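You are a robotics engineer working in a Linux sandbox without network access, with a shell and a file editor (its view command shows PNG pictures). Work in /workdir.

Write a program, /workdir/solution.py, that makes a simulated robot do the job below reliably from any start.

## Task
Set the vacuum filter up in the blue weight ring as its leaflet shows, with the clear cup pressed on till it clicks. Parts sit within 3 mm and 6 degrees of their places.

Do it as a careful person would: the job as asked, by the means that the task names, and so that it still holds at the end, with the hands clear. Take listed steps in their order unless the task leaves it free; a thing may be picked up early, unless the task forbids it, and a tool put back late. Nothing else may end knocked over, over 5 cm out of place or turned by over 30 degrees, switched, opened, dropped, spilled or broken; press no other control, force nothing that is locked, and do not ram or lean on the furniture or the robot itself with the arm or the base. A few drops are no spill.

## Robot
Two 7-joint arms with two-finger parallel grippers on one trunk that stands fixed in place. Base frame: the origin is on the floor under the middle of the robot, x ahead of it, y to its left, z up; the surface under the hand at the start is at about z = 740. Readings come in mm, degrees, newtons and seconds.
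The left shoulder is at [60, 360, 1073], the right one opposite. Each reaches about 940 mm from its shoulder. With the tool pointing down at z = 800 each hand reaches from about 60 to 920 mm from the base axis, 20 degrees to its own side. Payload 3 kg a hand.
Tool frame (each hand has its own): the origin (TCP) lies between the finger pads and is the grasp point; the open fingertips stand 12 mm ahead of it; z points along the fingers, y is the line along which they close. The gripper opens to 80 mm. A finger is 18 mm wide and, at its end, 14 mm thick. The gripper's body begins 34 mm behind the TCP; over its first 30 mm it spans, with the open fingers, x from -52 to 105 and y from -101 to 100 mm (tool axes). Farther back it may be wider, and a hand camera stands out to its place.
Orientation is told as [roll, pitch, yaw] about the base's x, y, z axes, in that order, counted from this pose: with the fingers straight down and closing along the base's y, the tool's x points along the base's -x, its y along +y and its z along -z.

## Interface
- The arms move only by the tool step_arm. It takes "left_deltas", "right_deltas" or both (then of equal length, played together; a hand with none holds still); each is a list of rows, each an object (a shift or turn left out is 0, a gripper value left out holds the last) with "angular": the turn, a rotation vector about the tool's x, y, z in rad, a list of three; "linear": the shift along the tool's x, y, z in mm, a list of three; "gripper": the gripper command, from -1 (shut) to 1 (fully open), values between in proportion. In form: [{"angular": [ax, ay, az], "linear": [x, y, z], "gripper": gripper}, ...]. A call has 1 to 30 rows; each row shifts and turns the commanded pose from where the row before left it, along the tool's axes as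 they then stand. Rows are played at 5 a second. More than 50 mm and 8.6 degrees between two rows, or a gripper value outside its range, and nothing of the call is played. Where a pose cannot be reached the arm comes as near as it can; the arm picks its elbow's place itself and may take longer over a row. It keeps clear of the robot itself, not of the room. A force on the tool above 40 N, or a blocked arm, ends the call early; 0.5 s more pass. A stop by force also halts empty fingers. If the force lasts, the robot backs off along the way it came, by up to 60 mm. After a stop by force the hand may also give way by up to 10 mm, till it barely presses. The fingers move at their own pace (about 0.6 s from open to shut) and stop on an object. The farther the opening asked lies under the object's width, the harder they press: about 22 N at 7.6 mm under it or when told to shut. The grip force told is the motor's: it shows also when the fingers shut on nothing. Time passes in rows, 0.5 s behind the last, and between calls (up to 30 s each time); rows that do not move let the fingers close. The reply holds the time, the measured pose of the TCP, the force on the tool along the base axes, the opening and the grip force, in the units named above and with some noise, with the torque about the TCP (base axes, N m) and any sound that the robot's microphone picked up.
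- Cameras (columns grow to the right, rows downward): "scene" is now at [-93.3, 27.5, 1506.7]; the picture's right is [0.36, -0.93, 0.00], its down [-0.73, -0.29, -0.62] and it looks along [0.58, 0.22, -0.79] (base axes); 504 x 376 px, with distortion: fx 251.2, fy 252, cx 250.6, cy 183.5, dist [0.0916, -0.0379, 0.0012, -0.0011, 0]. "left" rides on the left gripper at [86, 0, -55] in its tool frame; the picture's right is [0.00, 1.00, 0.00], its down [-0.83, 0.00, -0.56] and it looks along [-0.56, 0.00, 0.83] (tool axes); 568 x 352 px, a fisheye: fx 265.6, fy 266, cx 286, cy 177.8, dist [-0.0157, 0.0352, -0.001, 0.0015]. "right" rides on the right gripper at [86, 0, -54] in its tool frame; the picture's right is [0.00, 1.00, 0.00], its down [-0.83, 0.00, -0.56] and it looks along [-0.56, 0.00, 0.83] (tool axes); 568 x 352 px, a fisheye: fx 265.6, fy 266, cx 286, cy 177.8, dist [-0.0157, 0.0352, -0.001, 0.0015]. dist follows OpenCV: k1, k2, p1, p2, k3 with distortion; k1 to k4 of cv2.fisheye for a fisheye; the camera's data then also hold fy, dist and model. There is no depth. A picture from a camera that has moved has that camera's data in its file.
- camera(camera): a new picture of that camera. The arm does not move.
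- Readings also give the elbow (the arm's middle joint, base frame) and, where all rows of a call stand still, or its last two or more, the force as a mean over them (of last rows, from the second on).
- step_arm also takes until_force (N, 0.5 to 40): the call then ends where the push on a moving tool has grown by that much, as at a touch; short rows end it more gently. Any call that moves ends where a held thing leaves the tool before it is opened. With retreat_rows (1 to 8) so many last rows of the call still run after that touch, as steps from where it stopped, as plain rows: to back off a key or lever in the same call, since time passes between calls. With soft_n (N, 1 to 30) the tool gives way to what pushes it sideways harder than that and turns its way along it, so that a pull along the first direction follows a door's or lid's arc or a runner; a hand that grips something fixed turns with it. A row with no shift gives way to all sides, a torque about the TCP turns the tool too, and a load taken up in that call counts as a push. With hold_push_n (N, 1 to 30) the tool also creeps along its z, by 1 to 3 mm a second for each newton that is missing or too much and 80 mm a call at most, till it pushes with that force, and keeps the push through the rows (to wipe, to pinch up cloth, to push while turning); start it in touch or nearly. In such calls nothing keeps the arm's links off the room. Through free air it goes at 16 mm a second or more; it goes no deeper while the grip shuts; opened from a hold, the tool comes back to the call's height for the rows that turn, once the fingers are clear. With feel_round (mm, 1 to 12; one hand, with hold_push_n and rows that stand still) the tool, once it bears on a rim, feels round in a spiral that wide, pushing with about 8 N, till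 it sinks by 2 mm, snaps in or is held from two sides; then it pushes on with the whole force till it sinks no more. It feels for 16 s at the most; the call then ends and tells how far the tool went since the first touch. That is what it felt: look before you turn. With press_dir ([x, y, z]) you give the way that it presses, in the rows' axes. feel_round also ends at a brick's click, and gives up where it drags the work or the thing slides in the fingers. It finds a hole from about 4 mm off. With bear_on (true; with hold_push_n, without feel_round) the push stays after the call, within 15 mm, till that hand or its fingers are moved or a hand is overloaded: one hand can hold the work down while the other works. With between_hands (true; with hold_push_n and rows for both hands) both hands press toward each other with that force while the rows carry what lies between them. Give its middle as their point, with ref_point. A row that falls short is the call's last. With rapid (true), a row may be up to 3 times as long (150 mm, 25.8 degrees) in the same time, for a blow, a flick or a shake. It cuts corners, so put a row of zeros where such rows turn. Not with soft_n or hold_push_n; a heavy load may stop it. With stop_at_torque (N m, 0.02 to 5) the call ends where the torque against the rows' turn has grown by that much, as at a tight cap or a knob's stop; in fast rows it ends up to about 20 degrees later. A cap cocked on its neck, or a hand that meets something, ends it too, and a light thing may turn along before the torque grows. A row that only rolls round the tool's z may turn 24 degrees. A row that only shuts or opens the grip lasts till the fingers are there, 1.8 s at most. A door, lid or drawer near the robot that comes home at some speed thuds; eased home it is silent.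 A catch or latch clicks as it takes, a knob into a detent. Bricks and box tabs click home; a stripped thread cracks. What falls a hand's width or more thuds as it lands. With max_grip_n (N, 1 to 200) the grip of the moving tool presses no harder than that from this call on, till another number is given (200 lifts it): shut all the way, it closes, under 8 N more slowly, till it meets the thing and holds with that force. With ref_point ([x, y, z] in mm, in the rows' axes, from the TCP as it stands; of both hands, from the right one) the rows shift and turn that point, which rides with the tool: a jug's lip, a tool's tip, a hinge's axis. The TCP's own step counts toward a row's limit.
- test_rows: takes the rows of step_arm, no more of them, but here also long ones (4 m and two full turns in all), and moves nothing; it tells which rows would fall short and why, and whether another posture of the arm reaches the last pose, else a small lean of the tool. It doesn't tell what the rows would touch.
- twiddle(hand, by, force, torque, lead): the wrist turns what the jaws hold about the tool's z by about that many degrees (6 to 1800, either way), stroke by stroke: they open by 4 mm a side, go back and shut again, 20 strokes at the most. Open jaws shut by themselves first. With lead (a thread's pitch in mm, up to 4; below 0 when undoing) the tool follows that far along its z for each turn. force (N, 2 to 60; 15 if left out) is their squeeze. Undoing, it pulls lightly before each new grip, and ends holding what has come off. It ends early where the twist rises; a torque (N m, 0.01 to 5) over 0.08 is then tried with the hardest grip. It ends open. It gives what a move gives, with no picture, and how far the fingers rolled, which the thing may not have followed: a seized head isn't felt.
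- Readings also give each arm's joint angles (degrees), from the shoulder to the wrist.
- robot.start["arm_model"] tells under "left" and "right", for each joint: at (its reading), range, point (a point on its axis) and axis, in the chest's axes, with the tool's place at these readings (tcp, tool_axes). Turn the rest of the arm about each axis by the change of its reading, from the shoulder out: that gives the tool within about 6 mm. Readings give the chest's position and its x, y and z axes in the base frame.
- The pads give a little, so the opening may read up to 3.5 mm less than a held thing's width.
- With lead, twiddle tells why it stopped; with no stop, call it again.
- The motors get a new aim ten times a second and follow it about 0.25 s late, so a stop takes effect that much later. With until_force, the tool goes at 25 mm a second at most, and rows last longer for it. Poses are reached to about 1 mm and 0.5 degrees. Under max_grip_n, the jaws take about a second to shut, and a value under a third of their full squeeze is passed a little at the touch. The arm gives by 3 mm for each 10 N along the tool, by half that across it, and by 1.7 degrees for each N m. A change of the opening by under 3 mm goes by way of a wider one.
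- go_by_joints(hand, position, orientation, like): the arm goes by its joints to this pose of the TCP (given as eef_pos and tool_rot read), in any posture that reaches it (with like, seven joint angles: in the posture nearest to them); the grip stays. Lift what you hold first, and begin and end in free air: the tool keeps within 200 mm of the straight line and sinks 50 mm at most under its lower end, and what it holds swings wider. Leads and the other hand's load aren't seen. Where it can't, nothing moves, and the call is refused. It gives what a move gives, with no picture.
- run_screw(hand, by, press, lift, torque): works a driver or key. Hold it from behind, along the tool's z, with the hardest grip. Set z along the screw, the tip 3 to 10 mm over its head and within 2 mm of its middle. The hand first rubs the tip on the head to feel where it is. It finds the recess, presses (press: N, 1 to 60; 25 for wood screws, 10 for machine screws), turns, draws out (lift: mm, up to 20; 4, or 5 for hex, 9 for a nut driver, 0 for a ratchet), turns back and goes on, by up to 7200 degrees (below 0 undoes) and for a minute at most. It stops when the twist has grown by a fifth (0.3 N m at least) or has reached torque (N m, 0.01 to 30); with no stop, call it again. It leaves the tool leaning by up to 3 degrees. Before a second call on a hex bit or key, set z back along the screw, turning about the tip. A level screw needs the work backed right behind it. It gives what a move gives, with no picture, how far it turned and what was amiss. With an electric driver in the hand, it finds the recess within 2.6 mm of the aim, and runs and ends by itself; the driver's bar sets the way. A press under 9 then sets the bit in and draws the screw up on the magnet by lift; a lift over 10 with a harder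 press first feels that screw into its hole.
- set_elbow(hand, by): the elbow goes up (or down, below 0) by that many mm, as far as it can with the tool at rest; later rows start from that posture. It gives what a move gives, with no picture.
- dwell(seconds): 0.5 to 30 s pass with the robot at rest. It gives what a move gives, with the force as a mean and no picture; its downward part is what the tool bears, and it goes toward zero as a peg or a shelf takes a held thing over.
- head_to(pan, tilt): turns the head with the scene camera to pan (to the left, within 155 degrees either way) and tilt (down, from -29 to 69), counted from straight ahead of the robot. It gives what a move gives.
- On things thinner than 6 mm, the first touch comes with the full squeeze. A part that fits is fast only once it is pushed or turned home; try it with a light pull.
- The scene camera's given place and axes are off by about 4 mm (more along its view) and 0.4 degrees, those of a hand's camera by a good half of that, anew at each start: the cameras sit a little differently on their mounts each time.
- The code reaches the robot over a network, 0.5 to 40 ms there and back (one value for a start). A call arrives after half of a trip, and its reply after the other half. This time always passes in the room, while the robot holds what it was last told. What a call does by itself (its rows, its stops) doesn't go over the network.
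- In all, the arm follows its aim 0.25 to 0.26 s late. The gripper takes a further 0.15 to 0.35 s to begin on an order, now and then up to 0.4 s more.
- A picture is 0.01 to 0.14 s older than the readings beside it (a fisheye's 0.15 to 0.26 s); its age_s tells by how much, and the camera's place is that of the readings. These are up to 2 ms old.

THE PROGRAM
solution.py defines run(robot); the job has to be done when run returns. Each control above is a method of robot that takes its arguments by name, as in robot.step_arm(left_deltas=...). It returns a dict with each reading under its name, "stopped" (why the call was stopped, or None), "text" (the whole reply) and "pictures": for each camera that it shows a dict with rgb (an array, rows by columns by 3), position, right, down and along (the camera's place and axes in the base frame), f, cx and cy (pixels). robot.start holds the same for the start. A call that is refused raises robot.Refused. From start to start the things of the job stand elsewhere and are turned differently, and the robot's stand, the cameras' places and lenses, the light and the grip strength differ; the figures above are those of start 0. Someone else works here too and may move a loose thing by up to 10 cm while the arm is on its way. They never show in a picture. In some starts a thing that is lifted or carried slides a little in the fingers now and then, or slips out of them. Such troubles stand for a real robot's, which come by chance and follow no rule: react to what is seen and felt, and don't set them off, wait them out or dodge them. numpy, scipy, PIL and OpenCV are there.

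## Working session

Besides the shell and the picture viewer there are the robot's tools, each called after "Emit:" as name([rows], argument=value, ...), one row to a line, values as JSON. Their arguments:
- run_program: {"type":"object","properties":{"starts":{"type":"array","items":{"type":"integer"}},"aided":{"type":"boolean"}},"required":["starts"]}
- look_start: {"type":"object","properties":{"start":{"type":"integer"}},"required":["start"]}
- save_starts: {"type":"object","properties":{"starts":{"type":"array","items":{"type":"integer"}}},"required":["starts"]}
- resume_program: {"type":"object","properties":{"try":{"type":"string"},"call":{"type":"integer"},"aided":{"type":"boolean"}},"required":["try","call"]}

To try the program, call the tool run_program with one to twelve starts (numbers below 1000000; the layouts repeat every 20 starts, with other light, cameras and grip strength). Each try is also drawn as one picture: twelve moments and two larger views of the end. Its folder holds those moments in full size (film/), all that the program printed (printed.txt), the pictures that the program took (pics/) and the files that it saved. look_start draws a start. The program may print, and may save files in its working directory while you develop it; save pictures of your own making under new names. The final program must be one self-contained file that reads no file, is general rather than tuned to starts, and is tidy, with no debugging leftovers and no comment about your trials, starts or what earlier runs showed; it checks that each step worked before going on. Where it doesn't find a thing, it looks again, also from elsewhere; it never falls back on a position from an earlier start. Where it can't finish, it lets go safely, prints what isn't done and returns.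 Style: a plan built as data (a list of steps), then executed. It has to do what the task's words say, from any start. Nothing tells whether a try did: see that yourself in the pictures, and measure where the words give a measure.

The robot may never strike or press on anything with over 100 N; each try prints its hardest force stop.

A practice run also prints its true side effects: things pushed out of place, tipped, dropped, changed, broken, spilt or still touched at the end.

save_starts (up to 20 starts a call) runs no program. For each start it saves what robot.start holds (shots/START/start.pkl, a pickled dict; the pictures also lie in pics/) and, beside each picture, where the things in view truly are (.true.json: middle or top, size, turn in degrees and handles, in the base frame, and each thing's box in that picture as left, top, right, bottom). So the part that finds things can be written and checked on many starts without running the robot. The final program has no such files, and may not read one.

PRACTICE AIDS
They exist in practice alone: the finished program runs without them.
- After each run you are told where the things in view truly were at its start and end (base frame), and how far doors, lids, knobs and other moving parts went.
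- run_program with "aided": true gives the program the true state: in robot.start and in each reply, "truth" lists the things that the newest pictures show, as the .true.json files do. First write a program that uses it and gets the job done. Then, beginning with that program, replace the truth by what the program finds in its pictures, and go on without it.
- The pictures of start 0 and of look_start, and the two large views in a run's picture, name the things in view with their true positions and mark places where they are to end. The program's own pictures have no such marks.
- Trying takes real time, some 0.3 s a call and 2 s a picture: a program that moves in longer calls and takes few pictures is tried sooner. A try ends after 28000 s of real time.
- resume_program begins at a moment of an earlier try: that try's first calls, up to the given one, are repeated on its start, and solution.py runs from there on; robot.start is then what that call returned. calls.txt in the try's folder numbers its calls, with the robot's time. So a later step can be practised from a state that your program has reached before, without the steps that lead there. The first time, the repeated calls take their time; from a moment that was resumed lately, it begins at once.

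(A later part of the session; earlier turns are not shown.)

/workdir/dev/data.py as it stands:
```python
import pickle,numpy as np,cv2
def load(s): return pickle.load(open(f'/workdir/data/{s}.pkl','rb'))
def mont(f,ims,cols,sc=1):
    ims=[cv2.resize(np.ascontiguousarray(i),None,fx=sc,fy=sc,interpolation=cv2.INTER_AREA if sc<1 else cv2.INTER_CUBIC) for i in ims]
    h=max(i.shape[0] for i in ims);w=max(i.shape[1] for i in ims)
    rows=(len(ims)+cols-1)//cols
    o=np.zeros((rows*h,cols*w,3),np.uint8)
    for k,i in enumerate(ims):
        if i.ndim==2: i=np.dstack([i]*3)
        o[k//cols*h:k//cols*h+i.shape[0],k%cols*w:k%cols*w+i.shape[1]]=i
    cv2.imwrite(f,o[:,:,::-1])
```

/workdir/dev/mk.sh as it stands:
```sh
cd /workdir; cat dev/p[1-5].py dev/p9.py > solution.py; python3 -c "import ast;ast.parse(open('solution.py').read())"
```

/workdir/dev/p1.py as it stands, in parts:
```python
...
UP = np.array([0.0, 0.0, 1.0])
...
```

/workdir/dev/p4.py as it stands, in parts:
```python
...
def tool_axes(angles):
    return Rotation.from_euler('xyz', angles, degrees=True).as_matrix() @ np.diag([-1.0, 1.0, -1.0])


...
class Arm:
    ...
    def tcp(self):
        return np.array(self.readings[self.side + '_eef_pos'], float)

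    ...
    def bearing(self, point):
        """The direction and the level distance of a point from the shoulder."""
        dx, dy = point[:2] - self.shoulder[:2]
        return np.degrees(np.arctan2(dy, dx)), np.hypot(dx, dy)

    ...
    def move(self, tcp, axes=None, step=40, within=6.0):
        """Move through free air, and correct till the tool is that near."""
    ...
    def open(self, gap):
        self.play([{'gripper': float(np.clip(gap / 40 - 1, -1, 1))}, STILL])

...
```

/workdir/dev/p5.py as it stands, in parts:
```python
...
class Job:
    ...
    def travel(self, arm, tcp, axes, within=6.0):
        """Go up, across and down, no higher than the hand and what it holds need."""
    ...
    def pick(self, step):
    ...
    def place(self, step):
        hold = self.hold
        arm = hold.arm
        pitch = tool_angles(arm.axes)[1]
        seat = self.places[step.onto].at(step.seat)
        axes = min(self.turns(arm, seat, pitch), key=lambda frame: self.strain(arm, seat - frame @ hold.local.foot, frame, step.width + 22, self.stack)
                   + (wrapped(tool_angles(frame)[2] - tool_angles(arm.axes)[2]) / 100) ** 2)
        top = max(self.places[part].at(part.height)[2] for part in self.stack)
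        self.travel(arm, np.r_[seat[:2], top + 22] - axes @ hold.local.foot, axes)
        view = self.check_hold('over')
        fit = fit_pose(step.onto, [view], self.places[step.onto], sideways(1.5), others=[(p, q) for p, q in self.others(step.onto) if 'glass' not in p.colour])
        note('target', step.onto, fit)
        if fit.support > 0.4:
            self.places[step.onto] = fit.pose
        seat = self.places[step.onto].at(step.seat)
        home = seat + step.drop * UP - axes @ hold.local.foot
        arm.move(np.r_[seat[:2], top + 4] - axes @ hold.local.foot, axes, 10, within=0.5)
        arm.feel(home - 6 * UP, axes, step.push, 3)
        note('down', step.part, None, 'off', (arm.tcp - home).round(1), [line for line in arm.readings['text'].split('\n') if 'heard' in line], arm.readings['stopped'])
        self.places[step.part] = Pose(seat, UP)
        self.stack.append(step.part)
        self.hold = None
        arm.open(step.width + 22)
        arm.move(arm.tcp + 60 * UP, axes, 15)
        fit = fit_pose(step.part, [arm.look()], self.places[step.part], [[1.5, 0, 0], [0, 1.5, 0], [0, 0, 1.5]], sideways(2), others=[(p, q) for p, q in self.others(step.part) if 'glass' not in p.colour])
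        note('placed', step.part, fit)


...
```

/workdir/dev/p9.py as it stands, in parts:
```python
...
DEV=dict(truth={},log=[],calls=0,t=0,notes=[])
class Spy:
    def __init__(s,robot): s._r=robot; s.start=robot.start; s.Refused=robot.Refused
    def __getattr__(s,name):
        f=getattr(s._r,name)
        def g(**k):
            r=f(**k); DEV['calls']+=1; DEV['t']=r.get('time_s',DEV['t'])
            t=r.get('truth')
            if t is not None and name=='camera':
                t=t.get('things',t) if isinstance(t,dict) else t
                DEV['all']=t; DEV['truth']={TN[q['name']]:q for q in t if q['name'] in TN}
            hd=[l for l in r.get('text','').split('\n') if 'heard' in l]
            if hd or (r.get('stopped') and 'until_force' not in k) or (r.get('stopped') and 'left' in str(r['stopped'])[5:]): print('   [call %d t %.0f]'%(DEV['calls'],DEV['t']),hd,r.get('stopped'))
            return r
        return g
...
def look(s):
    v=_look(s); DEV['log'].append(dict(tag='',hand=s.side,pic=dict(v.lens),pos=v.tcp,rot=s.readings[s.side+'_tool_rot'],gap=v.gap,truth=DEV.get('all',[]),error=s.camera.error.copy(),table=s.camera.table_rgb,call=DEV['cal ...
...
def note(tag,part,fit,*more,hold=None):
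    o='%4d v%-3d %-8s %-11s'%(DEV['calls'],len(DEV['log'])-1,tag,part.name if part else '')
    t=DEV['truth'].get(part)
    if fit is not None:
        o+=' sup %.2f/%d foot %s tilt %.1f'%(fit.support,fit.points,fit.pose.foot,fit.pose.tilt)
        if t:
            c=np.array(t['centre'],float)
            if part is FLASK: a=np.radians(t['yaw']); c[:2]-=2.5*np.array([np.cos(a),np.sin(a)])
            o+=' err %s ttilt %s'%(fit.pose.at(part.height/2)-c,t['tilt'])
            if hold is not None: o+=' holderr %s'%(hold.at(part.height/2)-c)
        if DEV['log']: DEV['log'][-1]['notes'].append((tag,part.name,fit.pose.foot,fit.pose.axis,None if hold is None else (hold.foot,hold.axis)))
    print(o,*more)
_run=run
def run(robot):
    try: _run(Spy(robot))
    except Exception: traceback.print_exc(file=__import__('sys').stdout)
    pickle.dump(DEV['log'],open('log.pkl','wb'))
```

```bash
cd /workdir; cat runs/013_start40/printed.txt; ls runs/013_start40; ls runs; cat dev/vt.py dev/mon.py
```

```text
  38 v9   cal      weight ring sup 0.89/788 foot [507.7 156.3 740. ] tilt 0.0 err [-0.3  0.3 -0.4] ttilt 0 [-3.   1.   2.1 -0.2  0.1  0.1]
  53 v13  cal      weight ring sup 0.95/767 foot [507.9 156.1 740. ] tilt 0.0 err [-0.1  0.1 -0.4] ttilt 0 [ 2.1 -0.  -1.2 -0.1 -0.1 -0.1]
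  53 v13  grasp    flask       left 0.0 [  0.   0. -27.] [ 46.  64. 137.]
  57 v14  look     flask       sup 0.64/317 foot [679.7  51.2 740. ] tilt 0.0 err [ 0.6 -0.3  0. ] ttilt 0
  64 v15  gripped  flask       sup 0.68/341 foot [679.5  51.3 741.3] tilt 0.5 err [0.1 0.2 1.3] ttilt 0 holderr [ 0.6 -0.3  0. ] shift [ 0.2  0.1 -1.3] gap 29.1
  67 v16  lifted   flask       sup 0.74/341 foot [680.   52.6 761. ] tilt 0.2 err [-0.2 -0.   1. ] ttilt 0 holderr [ 0.2 -0.5 -0.2] shift [ 0.3  0.  -1.2] gap 29.1
  72 v17  over     flask       sup 0.65/345 foot [506.5 156.4 788.2] tilt 0.8 err [-0.8  0.8  1.2] ttilt 0 holderr [-0.3  0.2 -0.5] shift [ 1.2  0.  -1.7] gap 29.1
  72 v17  target   weight ring sup 0.90/231 foot [507.7 156.3 740. ] tilt 0.0 err [-0.3  0.3 -0.4] ttilt 0
   [call 77 t 124] [] stopped in row 10 (left hand): the force on the tool changed by as much as was asked; the commanded pose now lies on the row's line, as far along as the tool got
  77 v17  down     flask       off [ 1.1 -0.6 -0.1] [] stopped in row 10 (left hand): the force on the tool changed by as much as was asked; the commanded pose now lies on the row's line, as far along as the tool got
  81 v18  placed   flask       sup 0.85/151 foot [509.2 154.9 748.3] tilt 0.9 err [ 0.5 -0.1  0.3] ttilt 0
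  81 v18  grasp    bung        left 1.2 [ 0. 12.  9.] [65. 22. 58.]
  85 v19  look     bung        sup 0.95/95 foot [429.8 352.9 740. ] tilt 0.0 err [-0.2 -0.1  0.5] ttilt 0
  93 v20  gripped  bung        sup 0.71/52 foot [429.8 352.9 740.5] tilt 0.2 err [-0.2 -0.1  0. ] ttilt 0 holderr [-0.2 -0.1 -0.5] shift [ 0.2 -0.  -0.5] gap 34.9
  96 v21  lifted   bung        sup 0.97/55 foot [433.1 352.9 758.3] tilt 3.7 err [ 2.4  0.7 -2.2] ttilt 0 holderr [-0.1  0.3 -0.5] shift [-3.5  0.   1. ] gap 34.9
 100 v22  over     bung        sup 0.99/54 foot [512.5 156.7 873.3] tilt 3.9 err [ 2.8 -0.1 -2.3] ttilt 1 holderr [ 0.2  0.  -0.4] shift [-3.7  0.1  1.1] gap 34.9
 100 v22  target   flask       sup 0.70/117 foot [508.6 155.5 748. ] tilt 0.0 err [ 0.6 -0.   0. ] ttilt 0
   [call 105 t 162] [] stopped in row 9 (left hand): the force on the tool changed by as much as was asked; the commanded pose now lies on the row's line, as far along as the tool got
 105 v22  down     bung        off [-0.1 -0.5 -0.2] [] stopped in row 9 (left hand): the force on the tool changed by as much as was asked; the commanded pose now lies on the row's line, as far along as the tool got
 109 v23  placed   bung        sup 0.99/97 foot [508.1 155.3 837.6] tilt 0.2 err [0.1 0.3 0.1] ttilt 0
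 109 v23  grasp    funnel base right 0.0 [ 0.  0. 29.] [ 12.  38. 107.]
 115 v24  look     funnel base sup 0.85/186 foot [624.7 -52.5 746. ] tilt 0.0 err [-0.3 -0.5 -0.3] ttilt 0
 124 v25  gripped  funnel base sup 0.67/127 foot [623.4 -53.3 746.3] tilt 1.1 err [-1.2 -0.9  0. ] ttilt 0 holderr [-0.3 -0.5 -0.3] shift [ 1.5 -0.1 -0.3] gap 57.2
 127 v26  lifted   funnel base sup 0.78/124 foot [622.9 -53.8 797.3] tilt 1.5 err [-0.4 -0.7 -0. ] ttilt 1 holderr [ 0.7 -0.4 -0.5] shift [ 1.6  0.4 -0.5] gap 57.2
 131 v27  over     funnel base sup 0.74/125 foot [507.8 155.2 883.7] tilt 1.6 err [-1.3 -0.6 -0.7] ttilt 1 holderr [-0.3 -0.3 -1. ] shift [ 1.6  0.6 -0.3] gap 57.2
 131 v27  target   bung        sup 0.96/96 foot [507.6 154.8 838. ] tilt 0.0 err [-0.4 -0.2  0.5] ttilt 0
 136 v27  down     funnel base off [ 0.7 -0.1 -0.1] [] stopped in row 14 (right hand): the force on the tool changed by as much as was asked; the commanded pose now lies on the row's line, as far along as the tool got
 140 v28  placed   funnel base sup 0.86/213 foot [508.4 155.  830.4] tilt 0.5 err [ 0.2 -0.  -0.9] ttilt 0
 140 v28  grasp    sieve       left 0.0 [  0.   0. -30.] [14. 25. 77.]
 146 v29  look     sieve       sup 0.99/112 foot [546.7 -50.5 790. ] tilt 0.0 err [-0.3 -0.5 -0.1] ttilt 0
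 154 v30  gripped  sieve       sup 1.00/82 foot [546.1 -50.8 791. ] tilt 0.6 err [-0.9  0.2  0.8] ttilt 0 holderr [-0.3  0.5 -0.1] shift [ 0.4 -0.6 -1. ] gap 42.4
 157 v31  lifted   sieve       sup 1.00/82 foot [546.6 -51.1 809.6] tilt 0.9 err [-0.4 -0.1  0.4] ttilt 1 holderr [-0.   0.3 -0.4] shift [ 0.1 -0.6 -0.8] gap 42.4
 161 v32  over     sieve       sup 1.00/80 foot [505.3 154.  913.4] tilt 0.6 err [-0.7  0.   1.3] ttilt 1 holderr [-0.1  0.2  0.1] shift [ 0.5 -0.4 -1.1] gap 42.4
 161 v32  target   funnel base sup 0.71/136 foot [507.9 155.1 831. ] tilt 0.0 err [-0.1  0.1 -0.3] ttilt 0
   [call 163 t 253] [] stopped in row 3 (left hand): the force on the tool changed by as much as was asked; the commanded pose now lies on the row's line, as far along as the tool got
 163 v32  down     sieve       off [ 0.2  0.2 -0.4] [] stopped in row 3 (left hand): the force on the tool changed by as much as was asked; the commanded pose now lies on the row's line, as far along as the tool got
 167 v33  placed   sieve       sup 0.00/0 foot [507.9 155.1 884. ] tilt 0.0 err [-0.1  0.1 -0.1] ttilt 0
 167 v33  grasp    filter disc left 0.0 [  0.   0. -45.] [15. 33. 82.]
 171 v34  look     filter disc sup 0.82/136 foot [471.9 -48.1 790. ] tilt 0.0 err [-0.1  0.9  0. ] ttilt 0
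 181 v35  gripped  filter disc sup 0.98/81 foot [472.2 -47.8 790.7] tilt 0.5 err [-0.8  0.2  0.7] ttilt 0 holderr [-1.1 -0.1  0. ] shift [ 0.1  0.5 -0.7] gap 42.4
 184 v36  lifted   filter disc sup 0.98/83 foot [471.3 -48.  810.6] tilt 0.6 err [-0.8  0.   0.6] ttilt 0 holderr [-1.3 -0.2  0.1] shift [-0.2  0.6 -0.5] gap 42.4
 188 v37  over     filter disc sup 0.96/83 foot [508.8 155.1 913.6] tilt 1.0 err [-0.2  0.1  0.6] ttilt 0 holderr [-0.9 -0.1  0.3] shift [-0.5  0.6 -0.3] gap 42.4
 188 v37  target   funnel base sup 0.79/143 foot [507.8 155.4 831. ] tilt 0.0 err [-0.2  0.4 -0.3] ttilt 0
   [call 192 t 288] [] stopped in row 3 (left hand): the force on the tool changed by as much as was asked; the commanded pose now lies on the row's line, as far along as the tool got
 192 v37  down     filter disc off [ 0.7 -0.2 -0.5] [] stopped in row 3 (left hand): the force on the tool changed by as much as was asked; the commanded pose now lies on the row's line, as far along as the tool got
 196 v38  placed   filter disc sup 0.80/63 foot [508.2 155.3 887.9] tilt 1.7 err [ 0.1  0.3 -0.1] ttilt 0
 196 v38  grasp    cup         left 1.9 [   0.    0. -139.] [52. 18. 51.]
 200 v39  look     cup         sup 0.84/339 foot [652.8 154.9 740. ] tilt 0.0 err [-0.2 -0.1  0.2] ttilt 0
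 209 v40  gripped  cup         sup 0.78/219 foot [652.7 155.4 741. ] tilt 0.5 err [-0.1  0.6  1.2] ttilt 0 holderr [-0.2 -0.1  0.2] shift [ 0.3 -0.4 -1. ] gap 48.4
 212 v41  lifted   cup         sup 0.76/219 foot [652.8 155.9 760.7] tilt 0.4 err [-0.3 -0.3  0.9] ttilt 1 holderr [-0.3 -0.9  0.1] shift [ 0.2 -0.4 -0.8] gap 48.4
 216 v42  over     cup         sup 0.62/219 foot [508.5 154.8 917.9] tilt 1.8 err [-0.1 -0.1  0.1] ttilt 0 holderr [ 0.2  0.3 -0.3] shift [ 0.4 -0.4 -0.4] gap 48.4
 216 v42  target   funnel base sup 0.72/158 foot [508.  155.7 831. ] tilt 0.0 err [ 0.   0.7 -0.3] ttilt 0
   [call 218 t 327] ['heard: snap'] stopped in row 8 (left hand): the force on the tool changed by as much as was asked; the commanded pose now lies on the row's line, as far along as the tool got
 218 v42  down     cup         off [ 0.8 -0.3  0.1] ['heard: snap'] stopped in row 8 (left hand): the force on the tool changed by as much as was asked; the commanded pose now lies on the row's line, as far along as the tool got
 222 v43  placed   cup         sup 0.80/342 foot [508.3 155.9 881.8] tilt 0.3 err [ 0.3 -0.2 -0. ] ttilt 0
 222 v43  grasp    lid         right 0.3 [ 0.  0. 21.] [59. 27. 54.]
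 228 v44  look     lid         sup 0.99/126 foot [366.1 199.  740. ] tilt 0.0 err [ 0.1 -0.   0.5] ttilt 0
 235 v45  gripped  lid         sup 0.97/48 foot [366.7 198.5 739.5] tilt 0.8 err [ 0.9 -0.4 -1. ] ttilt 0 holderr [ 0.1 -0.  -0.5] shift [-0.4 -0.6  0.5] gap 14.8
 238 v46  lifted   lid         sup 0.99/48 foot [366.3 198.7 759.3] tilt 1.1 err [ 0.5 -0.2 -0.2] ttilt 0 holderr [-0.1  0.3  0.2] shift [-0.1 -0.7  0.4] gap 14.8
 242 v47  over     lid         sup 1.00/48 foot [510.6 153.7 971.8] tilt 1.1 err [ 0.8 -0.2 -0.7] ttilt 0 holderr [ 0.2  0.1 -0.3] shift [-0.  -0.5  0.4] gap 14.8
 242 v47  target   cup         sup 0.78/280 foot [508.1 155.5 882. ] tilt 0.0 err [ 0.1 -0.5  0.2] ttilt 0
 246 v47  down     lid         off [-0.1  0.1 -0.2] [] stopped in row 6 (right hand): the force on the tool changed by as much as was asked; the commanded pose now lies on the row's line, as far along as the tool got
 250 v48  placed   lid         sup 1.00/130 foot [507.6 155.1 943.2] tilt 1.0 err [-0.2  0.3  0.7] ttilt 0
calls.txt
film
film.png
log.pkl
pics
printed.txt
solution.py
002_start1
003_start0
004_start0
005_start0
006_start0
007_start0
008_start0
010_start20
011_start21
011_start22
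011_start23
011_start24
011_start25
011_start26
011_start27
011_start28
011_start29
011_start30
012_start31
012_start32
012_start33
012_start34
012_start35
012_start36
012_start37
012_start38
012_start39
013_start40
import sys; sys.path.insert(0,'/workdir/dev')
from data import *
exec(open('/workdir/dev/p1.py').read())
import os
for _p in '23': exec(open(f'/workdir/dev/p{_p}.py').read())
np.set_printoptions(precision=2,suppress=True,linewidth=200)
def rpy(r,p,y): return Rotation.from_euler('xyz',[r,p,y],degrees=True).as_matrix()@np.diag([-1.,1.,-1.])
TN={'flask weight ring':RING,'side-arm flask':FLASK,'rubber bung':BUNG,'funnel base':BASE,'sieve plate':SIEVE,'filter disc':DISC,'funnel cup':CUP,'funnel lid':LID}
def tr(l):
    o={}
    for t in l['truth']:
        if t['name'] in TN:
            c=np.array(t['centre'][:2])
            if TN[t['name']] is FLASK: a=np.radians(t['yaw']); c=c-2.5*np.array([np.cos(a),np.sin(a)])
            o[TN[t['name']]]=c
    return o
def views(s):
    L=load(s); cams={'left':Camera(),'right':Camera()}; V=[]
    for l in L[:-1]:
        v=View(cams[l['hand']],l['pic'],np.array(l['pos']),rpy(*l['rot']),l['gap']); v.tag=l['tag']; v.T=tr(l); v.hand=l['hand']; V.append(v)
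    return V
def cal(V):
    C=[v for v in V if v.tag=='cal']
    g=likely_places(RING,C,TABLE,C[0].T[RING]-40,C[0].T[RING]+40)[0][1]
    return calibrate(C[0].camera,C,upright(g,TABLE))
def draw(v,part,pose,half=None,sc=5,others=(),gain=1.0,dots=True):
    P,T=edge_points(part,pose,v,others); uv=v.project(pose.foot+P@pose.frame().T)
    c=(uv.max(0)+uv.min(0))/2 if len(uv) else v.project(pose.foot); half=half or (np.ptp(uv,axis=0).max()/2+8 if len(uv) else 40)
    sc=200/half
    g=np.stack(np.meshgrid(np.arange(400)/sc-half,np.arange(400)/sc-half),-1)
    q=(c-g).astype(np.float32); im=cv2.remap(v.rgb/v.camera.table_rgb,q[...,0],q[...,1],cv2.INTER_CUBIC)
    im=np.clip(110+(im-np.median(im))*110*gain if gain!=1 else im*110,0,255).astype(np.uint8)
    if dots:
        for p in (c-uv+half)*sc: cv2.circle(im,(int(round(p[0])),int(round(p[1]))),1,(255,255,0),-1)
    return im
TAG={k:v for k,v in TN.items()}
import sys,cv2,numpy as np
# mon.py out cols scale rot files...
out,cols,sc,rot=sys.argv[1],int(sys.argv[2]),float(sys.argv[3]),int(sys.argv[4])
ims=[]
for f in sys.argv[5:]:
    im=cv2.imread(f)
    if rot: im=im[::-1,::-1]
    im=cv2.resize(im,None,fx=sc,fy=sc,interpolation=cv2.INTER_CUBIC)
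    cv2.putText(im,f.split('/')[-1][:-4],(5,15),0,0.5,(0,255,255),1)
    ims.append(im)
h=max(i.shape[0] for i in ims);w=max(i.shape[1] for i in ims)
rows=(len(ims)+cols-1)//cols
o=np.zeros((rows*h,cols*w,3),np.uint8)
for k,i in enumerate(ims): o[k//cols*h:k//cols*h+i.shape[0],k%cols*w:k%cols*w+i.shape[1]]=i
cv2.imwrite(out,o)
```

Emit:
run_program(starts=[41,42,43,44], aided=true)

```text
start 41: the program ran to its end; ended at 256 s after 167 calls; force stops 0; side effects: none; picture: runs/014_start41/film.png
truly, at the start (base frame, mm): flask weight ring middle [515.0, -54.0, 753.0], turned 176.0 degrees; side-arm flask middle [415.0, 103.0, 792.0], turned -68.0 degrees; rubber bung middle [311.0, -136.0, 751.0], turned 44.0 degrees; funnel base middle [589.0, -205.0, 776.0], turned -73.0 degrees; sieve plate middle [515.0, -228.0, 792.0], turned -73.0 degrees; filter disc middle [443.0, -251.0, 793.0], turned -73.0 degrees; funnel lid middle [340.0, 205.0, 753.0], turned 132.0 degrees; funnel cup middle [332.0, -44.0, 774.0], turned -104.0 degrees; slotted rotor middle [574.0, 280.0, 782.0], turned -90.0 degrees; shipping label middle [515.0, -450.0, 815.0], turned -90.0 degrees; vacuum filter leaflet middle [777.0, -33.0, 873.0], turned -87.0 degrees; pump vane middle [522.0, 280.0, 771.0], turned -90.0 degrees; pump vane middle [475.0, 280.0, 771.0], turned -90.0 degrees; funnel stand middle [515.0, -228.0, 765.0], turned -73.0 degrees; label feeder middle [541.0, -450.0, 777.0], turned -90.0 degrees; rotor stand middle [500.0, 280.0, 753.0], turned -90.0 degrees
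truly, at the end (base frame, mm): flask weight ring middle [515.0, -54.0, 753.0], turned 176.0 degrees; side-arm flask middle [516.0, -56.0, 800.0], turned -74.0 degrees; rubber bung middle [515.0, -53.0, 849.0], turned -7.0 degrees; funnel base middle [516.0, -53.0, 861.0], turned -65.0 degrees; sieve plate middle [520.0, -170.0, 742.0], turned -59.0 degrees; filter disc middle [443.0, -251.0, 793.0], turned -73.0 degrees; funnel lid middle [340.0, 205.0, 753.0], turned 132.0 degrees; funnel cup middle [332.0, -44.0, 774.0], turned -104.0 degrees; funnel stand middle [515.0, -228.0, 765.0], turned -73.0 degrees; tails jar middle [420.0, -325.0, 761.0], turned -90.0 degrees; vacuum filter leaflet middle [777.0, -33.0, 873.0], turned -87.0 degrees; shipping label middle [515.0, -450.0, 815.0], turned -90.0 degrees; main jar middle [390.0, -405.0, 761.0], turned -90.0 degrees; heads jar middle [390.0, -485.0, 761.0], turned -90.0 degrees; label feeder middle [541.0, -450.0, 777.0], turned -90.0 degrees; cold pack middle [305.0, -440.0, 751.0], turned -90.0 degrees
truly, parts that move: brown carton left wall turns from 90 (shut) to 0 (open) degrees: 2 at the start, 2 to 2 on the way, 2 at the end; brown carton left bottom flap turns from 90 (shut) to 0 (open) degrees: 0 at the start, 0 to 0 on the way, 0 at the end
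2.  27. 104.]
 120 v24  look     funnel base sup 0.88/197 foot [ 588.6 -205.2  746. ] tilt 0.0 err [-0.4 -0.2 -0.3] ttilt 0
 131 v25  gripped  funnel base sup 0.64/130 foot [ 587.  -205.2  746.6] tilt 1.3 err [-1.4 -0.1  0.3] ttilt 0 holderr [-0.4 -0.2 -0.3] shift [ 1.5  0.5 -0.6] gap 57.3
 134 v26  lifted   funnel base sup 0.80/126 foot [ 591.  -202.   795.2] tilt 0.7 err [ 0.8  0.8 -0.1] ttilt 1 holderr [-0.5 -0.   0.1] shift [-2.   0.5  0.2] gap 57.3
 138 v27  over     funnel base sup 0.81/127 foot [516.2 -51.9 886.3] tilt 0.7 err [ 0.8  1.1 -1. ] ttilt 0 holderr [-0.6  0.1 -0.4] shift [-2.2  0.4  0.6] gap 57.3
 138 v27  target   bung        sup 0.97/91 foot [514.8 -53.1 838. ] tilt 0.0 err [-0.2 -0.1  0.5] ttilt 0
 143 v27  down     funnel base off [ 0.4 -0.5  0. ] [] stopped in row 13 (right hand): the force on the tool changed by as much as was asked; the commanded pose now lies on the row's line, as far along as the tool got
 147 v28  placed   funnel base sup 0.87/209 foot [515.5 -53.  830.9] tilt 0.2 err [-0.6  0.1 -0.4] ttilt 0
 147 v28  grasp    sieve       left 1.2 [   0.    0. -102.] [13. 28. 64.]
 153 v29  look     sieve       sup 0.99/116 foot [ 514.3 -228.2  790. ] tilt 0.0 err [-0.7 -0.2 -0.1] ttilt 0
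 162 v30  gripped  sieve       sup 1.00/80 foot [ 514.2 -227.8  790.8] tilt 0.3 err [0.2 0.2 0.6] ttilt 0 holderr [ 0.3 -0.2 -0.1] shift [ 0.4 -0.2 -0.8] gap 42.2
 165 v31  lifted   sieve       sup 1.00/79 foot [ 514.2 -227.6  810.9] tilt 0.7 err [0.2 0.4 0.7] ttilt 0 holderr [ 0.3  0.1 -0.1] shift [ 0.3 -0.2 -0.8] gap 42.2
   [call 167 t 256] ['heard: thud'] stopped in row 5 (left hand): the held thing left the tool; the commanded pose is now the measured one
Traceback (most recent call last):
  File "solution.py", line 876, in run
    try: _run(Spy(robot))
         ~~~~^^^^^^^^^^^^
  File "solution.py", line 835, in run
    job.place(step)
    ~~~~~~~~~^^^^^^
  File "solution.py", line 805, in place
    self.travel(arm, np.r_[seat[:2], top + 22] - axes @ hold.local.foot, axes)
    ~~~~~~~~~~~^^^^^^^^^^^^^^^^^^^^^^^^^^^^^^^^^^^^^^^^^^^^^^^^^^^^^^^^^^^^^^^
  File "solution.py", line 661, in travel
    arm.move(np.r_[tcp[:2], height], axes, step)
    ~~~~~~~~^^^^^^^^^^^^^^^^^^^^^^^^^^^^^^^^^^^^
  File "solution.py", line 548, in move
    raise Setback(f'the {self.side} arm was stopped: {stopped}')
<run_path>.Setback: the left arm was stopped: stopped in row 5 (left hand): the held thing left the tool; the commanded pose is now the measured one

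start 42: the program ran to its end; ended at 387 s after 259 calls; force stops 0; side effects: none; picture: runs/014_start42/film.png
truly, at the start (base frame, mm): flask weight ring middle [513.0, 44.0, 753.0], turned 161.0 degrees; side-arm flask middle [653.0, 115.0, 792.0], turned 119.0 degrees; rubber bung middle [446.0, 236.0, 751.0], turned 96.0 degrees; funnel base middle [620.0, -134.0, 776.0], turned -89.0 degrees; sieve plate middle [542.0, -135.0, 792.0], turned -89.0 degrees; filter disc middle [467.0, -136.0, 793.0], turned -89.0 degrees; funnel lid middle [388.0, -143.0, 753.0], turned 91.0 degrees; funnel cup middle [339.0, 29.0, 774.0], turned 29.0 degrees; shipping label middle [565.0, -400.0, 815.0], turned -90.0 degrees; tails jar middle [470.0, -275.0, 761.0], turned -90.0 degrees; label feeder middle [591.0, -400.0, 777.0], turned -90.0 degrees; pump vane middle [572.0, 330.0, 771.0], turned -90.0 degrees; slotted rotor middle [624.0, 330.0, 782.0], turned -90.0 degrees; funnel stand middle [542.0, -135.0, 765.0], turned -89.0 degrees; pump vane middle [525.0, 330.0, 771.0], turned -90.0 degrees; main jar middle [440.0, -355.0, 761.0], turned -90.0 degrees
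truly, at the end (base frame, mm): flask weight ring middle [513.0, 44.0, 753.0], turned 161.0 degrees; side-arm flask middle [512.0, 46.0, 800.0], turned 117.0 degrees; rubber bung middle [514.0, 44.0, 849.0], turned 71.0 degrees; funnel base middle [515.0, 45.0, 861.0], turned -80.0 degrees; filter disc middle [515.0, 44.0, 891.0], turned -64.0 degrees; funnel lid middle [514.0, 45.0, 956.0], turned 93.0 degrees; funnel cup middle [515.0, 45.0, 916.0], turned 34.0 degrees; exhaust cap middle [380.0, 460.0, 755.0], turned -90.0 degrees; inlet strainer middle [380.0, 540.0, 752.0], turned -90.0 degrees; heads jar middle [440.0, -435.0, 761.0], turned -90.0 degrees; brass thumb nut middle [445.0, 505.0, 748.0], turned -90.0 degrees; shipping label middle [565.0, -400.0, 815.0], turned -90.0 degrees; drive coupling middle [445.0, 440.0, 750.0], turned -90.0 degrees; brass thumb nut middle [445.0, 565.0, 748.0], turned -90.0 degrees; brown carton left bottom flap middle [378.0, -595.0, 748.0], turned to 0.0 degrees (shut 90.0, open 0.0); cold pack middle [355.0, -390.0, 751.0], turned -90.0 degrees
truly, parts that move: brown carton left bottom flap turns from 90 (shut) to 0 (open) degrees: 0 at the start, 0 to 0 on the way, 0 at the end; brown carton left wall turns from 90 (shut) to 0 (open) degrees: 2 at the start, 2 to 2 on the way, 2 at the end; brown carton front bottom flap turns from 90 (shut) to 0 (open) degrees: 0 at the start, 0 to 0 on the way, 0 at the end
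     cup         sup 0.88/347 foot [339.9  29.1 740. ] tilt 0.0 err [0.9 0.1 0.2] ttilt 0
 215 v40  gripped  cup         sup 0.72/216 foot [339.7  30.  740.8] tilt 0.1 err [-0.3  0.   1. ] ttilt 0 holderr [-0.1 -0.9  0.2] shift [ 0.7  0.5 -0.8] gap 47.8
 218 v41  lifted   cup         sup 0.69/216 foot [339.7  30.  760.8] tilt 0.1 err [-0.3  0.1  1. ] ttilt 0 holderr [-0.2 -0.8  0.3] shift [ 0.7  0.5 -0.7] gap 47.8
 222 v42  over     cup         sup 0.59/219 foot [514.9  46.6 917.4] tilt 1.4 err [ 0.2 -0.2  0.6] ttilt 0 holderr [ 0.3 -0.4  0.1] shift [ 1.   0.6 -0.5] gap 47.8
 222 v42  target   funnel base sup 0.61/158 foot [514.6  44.7 831. ] tilt 0.0 err [-0.4  0.7 -0.3] ttilt 0
   [call 224 t 336] ['heard: snap'] stopped in row 8 (left hand): the force on the tool changed by as much as was asked; the commanded pose now lies on the row's line, as far along as the tool got
 224 v42  down     cup         off [-0.  -0.4  0. ] ['heard: snap'] stopped in row 8 (left hand): the force on the tool changed by as much as was asked; the commanded pose now lies on the row's line, as far along as the tool got
 228 v43  placed   cup         sup 0.79/377 foot [514.7  45.  882.4] tilt 0.1 err [ 0.7 -0.   0.6] ttilt 0
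 228 v43  grasp    lid         left 0.0 [  0.   0. -37.] [13. 23. 53.]
 232 v44  look     lid         sup 0.97/129 foot [ 388.7 -143.6  740. ] tilt 0.0 err [ 0.7 -0.6  0.5] ttilt 0
 241 v45  gripped  lid         sup 0.93/46 foot [ 389.7 -143.9  739.3] tilt 0.2 err [ 1.7 -0.9 -1.2] ttilt 0 holderr [ 0.8 -0.7 -0.5] shift [-0.9  0.3  0.7] gap 15.0
 244 v46  lifted   lid         sup 1.00/46 foot [ 389.  -143.3  759.9] tilt 0.7 err [ 1.2 -0.4 -0.6] ttilt 0 holderr [ 0.8 -0.6 -0.4] shift [-0.   0.4  0.2] gap 15.0
 248 v47  over     lid         sup 1.00/46 foot [515.6  45.3 971.7] tilt 1.1 err [0.7 0.2 0.2] ttilt 0 holderr [ 0.2 -0.2  0.4] shift [0.1 0.6 0.2] gap 15.0
 248 v47  target   cup         sup 0.75/280 foot [514.8  45.1 882. ] tilt 0.0 err [0.8 0.1 0.2] ttilt 0
   [call 253 t 376] [] stopped in row 7 (left hand): the force on the tool changed by as much as was asked; the commanded pose now lies on the row's line, as far along as the tool got
 253 v47  down     lid         off [-0.4 -0.5 -0.1] [] stopped in row 7 (left hand): the force on the tool changed by as much as was asked; the commanded pose now lies on the row's line, as far along as the tool got
 257 v48  placed   lid         sup 1.00/130 foot [513.9  45.3 943.3] tilt 1.1 err [0.2 0.1 0.8] ttilt 0

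start 43: the program ran to its end; ended at 110 s after 65 calls; force stops 0; side effects: none; picture: runs/014_start43/film.png
truly, at the start (base frame, mm): flask weight ring middle [542.0, -41.0, 753.0], turned -71.0 degrees; side-arm flask middle [427.0, 104.0, 792.0], turned 29.0 degrees; rubber bung middle [421.0, -87.0, 751.0], turned -22.0 degrees; funnel base middle [592.0, -214.0, 776.0], turned -98.0 degrees; sieve plate middle [515.0, -203.0, 792.0], turned -98.0 degrees; filter disc middle [441.0, -193.0, 793.0], turned -98.0 degrees; funnel lid middle [320.0, 135.0, 753.0], turned -162.0 degrees; funnel cup middle [318.0, -93.0, 774.0], turned 64.0 degrees; vacuum filter leaflet middle [754.0, -11.0, 873.0], turned -85.0 degrees; slotted rotor middle [574.0, 280.0, 782.0], turned -90.0 degrees; pump vane middle [522.0, 280.0, 771.0], turned -90.0 degrees; funnel stand middle [515.0, -203.0, 765.0], turned -98.0 degrees; pump vane middle [475.0, 280.0, 771.0], turned -90.0 degrees; rotor stand middle [500.0, 280.0, 753.0], turned -90.0 degrees; tails jar middle [420.0, -325.0, 761.0], turned -90.0 degrees; shipping label middle [515.0, -450.0, 815.0], turned -90.0 degrees
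truly, at the end (base frame, mm): flask weight ring middle [542.0, -41.0, 753.0], turned -71.0 degrees; side-arm flask middle [394.0, 45.0, 792.0], turned 27.0 degrees; rubber bung middle [421.0, -87.0, 751.0], turned -22.0 degrees; funnel base middle [592.0, -214.0, 776.0], turned -98.0 degrees; sieve plate middle [515.0, -203.0, 792.0], turned -98.0 degrees; filter disc middle [441.0, -193.0, 793.0], turned -98.0 degrees; funnel lid middle [320.0, 135.0, 753.0], turned -162.0 degrees; funnel cup middle [318.0, -93.0, 774.0], turned 64.0 degrees; exhaust poppet middle [426.0, 280.0, 757.0], turned -90.0 degrees; pump vane middle [475.0, 280.0, 771.0], turned -90.0 degrees; rotor stand middle [500.0, 280.0, 753.0], turned -90.0 degrees; pump vane middle [522.0, 280.0, 771.0], turned -90.0 degrees; slotted rotor middle [574.0, 280.0, 782.0], turned -90.0 degrees; drive coupling middle [395.0, 390.0, 750.0], turned -90.0 degrees; shipping label middle [515.0, -450.0, 815.0], turned -90.0 degrees; heads jar middle [390.0, -485.0, 761.0], turned -90.0 degrees
truly, parts that move: brown carton left wall turns from 90 (shut) to 0 (open) degrees: 2 at the start, 2 to 2 on the way, 2 at the end; brown carton left bottom flap turns from 90 (shut) to 0 (open) degrees: 0 at the start, 0 to 0 on the way, 0 at the end
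  40 v9   cal      weight ring sup 0.92/760 foot [541.6 -41.7 740. ] tilt 0.0 err [-0.4 -0.7 -0.4] ttilt 0 [ 3.   1.1 -4.  -0.1  0.1  0. ]
  55 v13  cal      weight ring sup 0.94/769 foot [541.5 -41.2 740. ] tilt 0.0 err [-0.5 -0.2 -0.4] ttilt 0 [ 1.1  0.4 -2.2  0.1 -0.  -0. ]
  55 v13  grasp    flask       left 0.0 [  0.   0. -35.] [ 90.  51. 165.]
  59 v14  look     flask       sup 0.74/317 foot [424.3 102.8 740. ] tilt 0.0 err [-0.5  0.   0. ] ttilt 0
Traceback (most recent call last):
  File "solution.py", line 876, in run
    try: _run(Spy(robot))
         ~~~~^^^^^^^^^^^^
  File "solution.py", line 834, in run
    job.pick(step)
    ~~~~~~~~^^^^^^
  File "solution.py", line 782, in pick
    raise Setback(f'the fingers did not get hold of the {part.name}')
<run_path>.Setback: the fingers did not get hold of the flask

start 44: the program ran to its end; ended at 410 s after 263 calls; force stops 0; side effects: none; picture: runs/014_start44/film.png
truly, at the start (base frame, mm): flask weight ring middle [316.0, 45.0, 753.0], turned -24.0 degrees; side-arm flask middle [486.0, 38.0, 792.0], turned 51.0 degrees; rubber bung middle [286.0, -118.0, 751.0], turned -86.0 degrees; funnel base middle [585.0, -111.0, 776.0], turned -84.0 degrees; sieve plate middle [508.0, -119.0, 792.0], turned -84.0 degrees; filter disc middle [433.0, -128.0, 793.0], turned -84.0 degrees; funnel lid middle [360.0, 211.0, 753.0], turned 94.0 degrees; funnel cup middle [619.0, 93.0, 774.0], turned 44.0 degrees; slotted rotor middle [574.0, 330.0, 782.0], turned -90.0 degrees; pump vane middle [522.0, 330.0, 771.0], turned -90.0 degrees; pump vane middle [475.0, 330.0, 771.0], turned -90.0 degrees; rotor stand middle [500.0, 330.0, 753.0], turned -90.0 degrees; funnel stand middle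 [508.0, -119.0, 765.0], turned -84.0 degrees; exhaust poppet middle [426.0, 330.0, 757.0], turned -90.0 degrees; tails jar middle [420.0, -275.0, 761.0], turned -90.0 degrees; shipping label middle [515.0, -400.0, 815.0], turned -90.0 degrees
truly, at the end (base frame, mm): flask weight ring middle [316.0, 45.0, 753.0], turned -24.0 degrees; side-arm flask middle [318.0, 48.0, 800.0], turned 55.0 degrees; rubber bung middle [316.0, 46.0, 849.0], turned -60.0 degrees; funnel base middle [316.0, 46.0, 861.0], turned -71.0 degrees; filter disc middle [315.0, 46.0, 891.0], turned -82.0 degrees; funnel lid middle [316.0, 46.0, 956.0], turned 90.0 degrees; funnel cup middle [316.0, 46.0, 916.0], turned 29.0 degrees; shipping label middle [515.0, -400.0, 815.0], turned -90.0 degrees; heads jar middle [390.0, -435.0, 761.0], turned -90.0 degrees; exhaust cap middle [330.0, 460.0, 755.0], turned -90.0 degrees; brass thumb nut middle [395.0, 505.0, 748.0], turned -90.0 degrees; inlet strainer middle [330.0, 540.0, 752.0], turned -90.0 degrees; drive coupling middle [395.0, 440.0, 750.0], turned -90.0 degrees; brass thumb nut middle [395.0, 565.0, 748.0], turned -90.0 degrees; pump block middle [490.0, 520.0, 775.0], turned -90.0 degrees; brown carton left wall middle [415.0, -595.0, 748.0], turned to 2.0 degrees (shut 90.0, open 0.0)
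truly, parts that move: brown carton left wall turns from 90 (shut) to 0 (open) degrees: 2 at the start, 2 to 2 on the way, 2 at the end; brown carton left bottom flap turns from 90 (shut) to 0 (open) degrees: 0 at the start, 0 to 0 on the way, 0 at the end; brown carton left top flap turns from 90 (shut) to 0 (open) degrees: 0 at the start, 0 to 0 on the way, 0 at the end
38  placed   filter disc sup 0.92/64 foot [315.1  47.  887.8] tilt 0.4 err [ 0.1  1.  -0.2] ttilt 0
 207 v38  grasp    cup         left 0.0 [  0.   0. -26.] [ 62.  30. 103.]
 211 v39  look     cup         sup 0.90/345 foot [618.5  92.8 740. ] tilt 0.0 err [-0.5 -0.2  0.2] ttilt 0
 219 v40  gripped  cup         sup 0.69/216 foot [618.2  93.2 741. ] tilt 0.2 err [-0.9  0.3  1.2] ttilt 0 holderr [-0.5 -0.2  0.2] shift [ 0.5  0.1 -1. ] gap 48.2
 222 v41  lifted   cup         sup 0.69/216 foot [617.1  93.6 760.7] tilt 0.4 err [-1.   0.8  0.9] ttilt 0 holderr [-0.6  0.3 -0.2] shift [ 0.4  0.1 -1.1] gap 48.2
 226 v42  over     cup         sup 0.62/215 foot [318.   45.3 916.4] tilt 0.3 err [0.2 0.2 0.6] ttilt 0 holderr [ 0.2 -0.  -0. ] shift [ 0.2  0.1 -0.6] gap 48.2
 226 v42  target   funnel base sup 0.67/165 foot [315.3  46.8 831. ] tilt 0.0 err [-0.7  0.8 -0.3] ttilt 0
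   [call 230 t 355] ['heard: snap'] stopped in row 8 (left hand): the force on the tool changed by as much as was asked; the commanded pose now lies on the row's line, as far along as the tool got
 230 v42  down     cup         off [ 0.7 -0.5 -0.1] ['heard: snap'] stopped in row 8 (left hand): the force on the tool changed by as much as was asked; the commanded pose now lies on the row's line, as far along as the tool got
 234 v43  placed   cup         sup 0.85/370 foot [315.2  46.8 882.2] tilt 0.6 err [-0.5  0.6  0.4] ttilt 0
 234 v43  grasp    lid         right 1.2 [-0. 12. 62.] [84. 27. 33.]
 240 v44  look     lid         sup 0.98/119 foot [359.8 211.1 740. ] tilt 0.0 err [-0.2  0.1  0.5] ttilt 0
 247 v45  gripped  lid         sup 0.88/50 foot [360.9 211.2 740. ] tilt 0.8 err [-0.2  0.3 -0.5] ttilt 1 holderr [-1.2  0.1 -0.5] shift [-0.6 -0.9 -0.1] gap 15.0
 250 v46  lifted   lid         sup 0.98/54 foot [360.9 210.9 759.8] tilt 0.5 err [-0.1  0.   0.3] ttilt 1 holderr [-1.1  0.   0.3] shift [-0.4 -1.  -0.1] gap 15.0
 254 v47  over     lid         sup 1.00/53 foot [317.3  45.9 970.2] tilt 0.7 err [0.2 0.1 0.7] ttilt 1 holderr [-0.7  0.5  0.1] shift [ 0.1 -1.1 -0.5] gap 15.0
 254 v47  target   cup         sup 0.72/224 foot [315.9  45.6 882. ] tilt 0.0 err [-0.1 -0.4  0.2] ttilt 0
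 257 v47  down     lid         off [-0.   1.3  0.3] [] stopped in row 6 (right hand): the force on the tool changed by as much as was asked; the commanded pose now lies on the row's line, as far along as the tool got
 261 v48  placed   lid         sup 1.00/127 foot [316.4  45.8 943. ] tilt 1.4 err [0.5 0.1 0.5] ttilt 0
```

View /workdir/runs/014_start41/film.png

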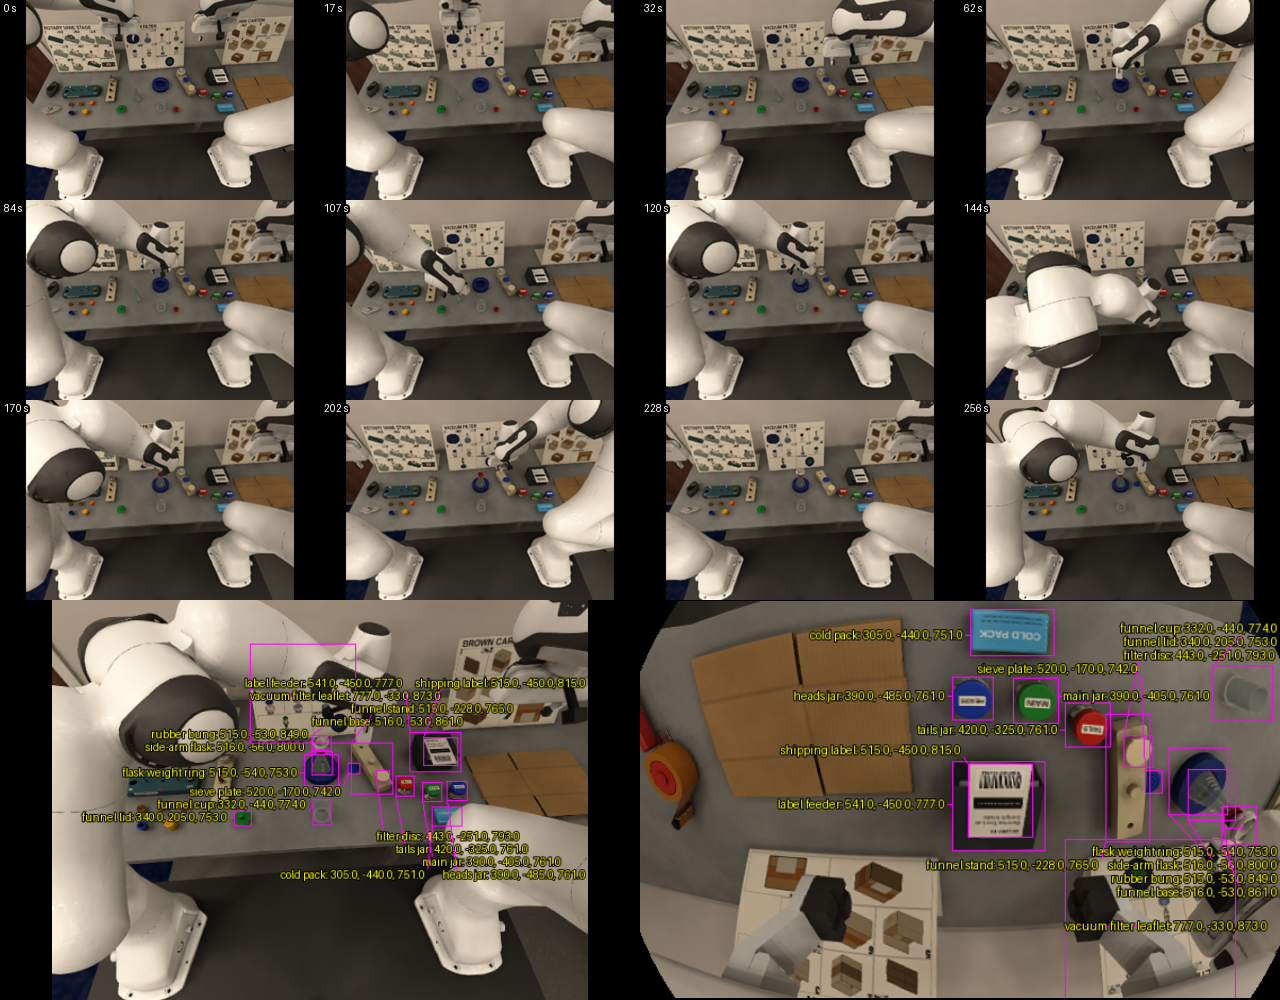

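```bash
cd /workdir; tail -5 runs/014_start41/calls.txt | cut -c1-400; grep -h "gripped\|lifted\|over " runs/014_start4[124]/printed.txt | awk '{print}' | sed 's/foot \[[^]]*\]//' | cut -c11-170 | grep -v "flask\|cup" | grep over
```

```text
163 251.4 s step_arm
164 252.5 s dwell
165 252.5 s camera
166 255.0 s step_arm
167 256.3 s step_arm
over     bung        sup 0.92/66  tilt 2.6 err [ 4.4  0.5 -1.6] ttilt 0 holderr [-0.1  0.3  3.3] shift [-3.7 -0.4  5.8] gap 34.3
over     funnel base sup 0.81/127  tilt 0.7 err [ 0.8  1.1 -1. ] ttilt 0 holderr [-0.6  0.1 -0.4] shift [-2.2  0.4  0.6] gap 57.3
over     bung        sup 0.90/66  tilt 2.3 err [ 2.3  4.3 -1.4] ttilt 1 holderr [ 0.1  1.  -0.1] shift [-4.1 -0.3  2.2] gap 34.8
over     funnel base sup 0.70/134  tilt 0.3 err [ 1.8 -0.1 -0.5] ttilt 0 holderr [ 1.1 -0.6 -0.6] shift [-0.8  0.2 -0.1] gap 57.6
over     sieve       sup 0.99/80  tilt 0.8 err [0.7 0.5 0.6] ttilt 0 holderr [ 1.3  0.9 -0.5] shift [ 0.7  0.1 -1.1] gap 42.0
over     filter disc sup 0.96/82  tilt 0.6 err [-0.5 -0.2  0.4] ttilt 0 holderr [-0.8 -0.4  0.1] shift [-0.1  0.4 -0.3] gap 42.4
over     lid         sup 1.00/46  tilt 1.1 err [0.7 0.2 0.2] ttilt 0 holderr [ 0.2 -0.2  0.4] shift [0.1 0.6 0.2] gap 15.0
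over     bung        sup 0.82/58  tilt 3.2 err [ 1.7 -3.1 -2.5] ttilt 0 holderr [ 0.8  0.4 -1. ] shift [-4.2 -0.3  1.4] gap 34.7
over     funnel base sup 0.73/128  tilt 1.8 err [-1.2 -0.9 -0.3] ttilt 0 holderr [-0.3 -0.1 -0.7] shift [ 2.2  0.  -0.4] gap 57.6
over     sieve       sup 1.00/80  tilt 0.5 err [-0.5 -0.5  0.4] ttilt 1 holderr [ 0.3 -0.4 -0.2] shift [ 0.6  0.6 -0.7] gap 42.5
over     filter disc sup 0.95/80  tilt 0.3 err [0.3 0.7 0.2] ttilt 1 holderr [ 0.1  0.5 -0.6] shift [-0.   0.3 -0.8] gap 42.3
over     lid         sup 1.00/53  tilt 0.7 err [0.2 0.1 0.7] ttilt 1 holderr [-0.7  0.5  0.1] shift [ 0.1 -1.1 -0.5] gap 15.0
```

```bash
cd /workdir; python3 - <<'E'
import re
s=open('dev/p9.py').read()
s=s.replace("class Spy:","NF=[]\ndef out(*a): NF.append(' '.join(str(x) for x in a))\nclass Spy:")
s=s.replace("if hd or (r.get('stopped') and 'until_force' not in k) or (r.get('stopped') and 'left' in str(r['stopped'])[5:]): print('   [call %d t %.0f]'%(DEV['calls'],DEV['t']),hd,r.get('stopped'))",
"if hd or (r.get('stopped') and 'as much as was asked' not in str(r['stopped'])): out('   [call %d t %.0f]'%(DEV['calls'],DEV['t']),hd,str(r.get('stopped'))[:70],r.get('left_eef_pos'),r.get('right_eef_pos'))")
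s=s.replace("    print(o,*more)","    out(o,*more)")
s=s.replace("""    except Exception: traceback.print_exc(file=__import__('sys').stdout)
""","""    except Exception: out(traceback.format_exc()); print(traceback.format_exc().splitlines()[-1][:150])
    open('notes.txt','w').write('\\n'.join(NF)+'\\n')
""")
open('dev/p9.py','w').write(s)
s=open('dev/p5.py').read()
s=s.replace("""        job.pick(step)
        job.place(step)
""","""        try:
            for _ in range(2):
                try:
                    job.pick(step)
                    break
                except Setback as e:
                    note('setback', step.part, None, e)
                    if job.hold: raise
                    for arm in job.arms:
                        if arm.tcp[2] < 900:
                            arm.open(80); arm.move(arm.tcp + 80 * UP)
            job.place(step)
        except Setback as e:
            note('setback', step.part, None, e)
            if job.hold:
                arm = job.hold.arm; job.hold = None; spot = arm.tcp
                arm.open(80)
                for twist in (-60, 0, 60):
                    job.travel(arm, np.r_[spot[:2], 1030], tool_axes([0, 0, arm.bearing(spot)[0] + twist])); arm.look()
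                    note('fallen', step.part, None, DEV['truth'].get(step.part))
            raise
""")
s=s.replace(", [line for line in arm.readings['text'].split('\\n') if 'heard' in line], arm.readings['stopped'])",")")
open('dev/p5.py','w').write(s)
E
sh dev/mk.sh
```

```text
(no output)
```

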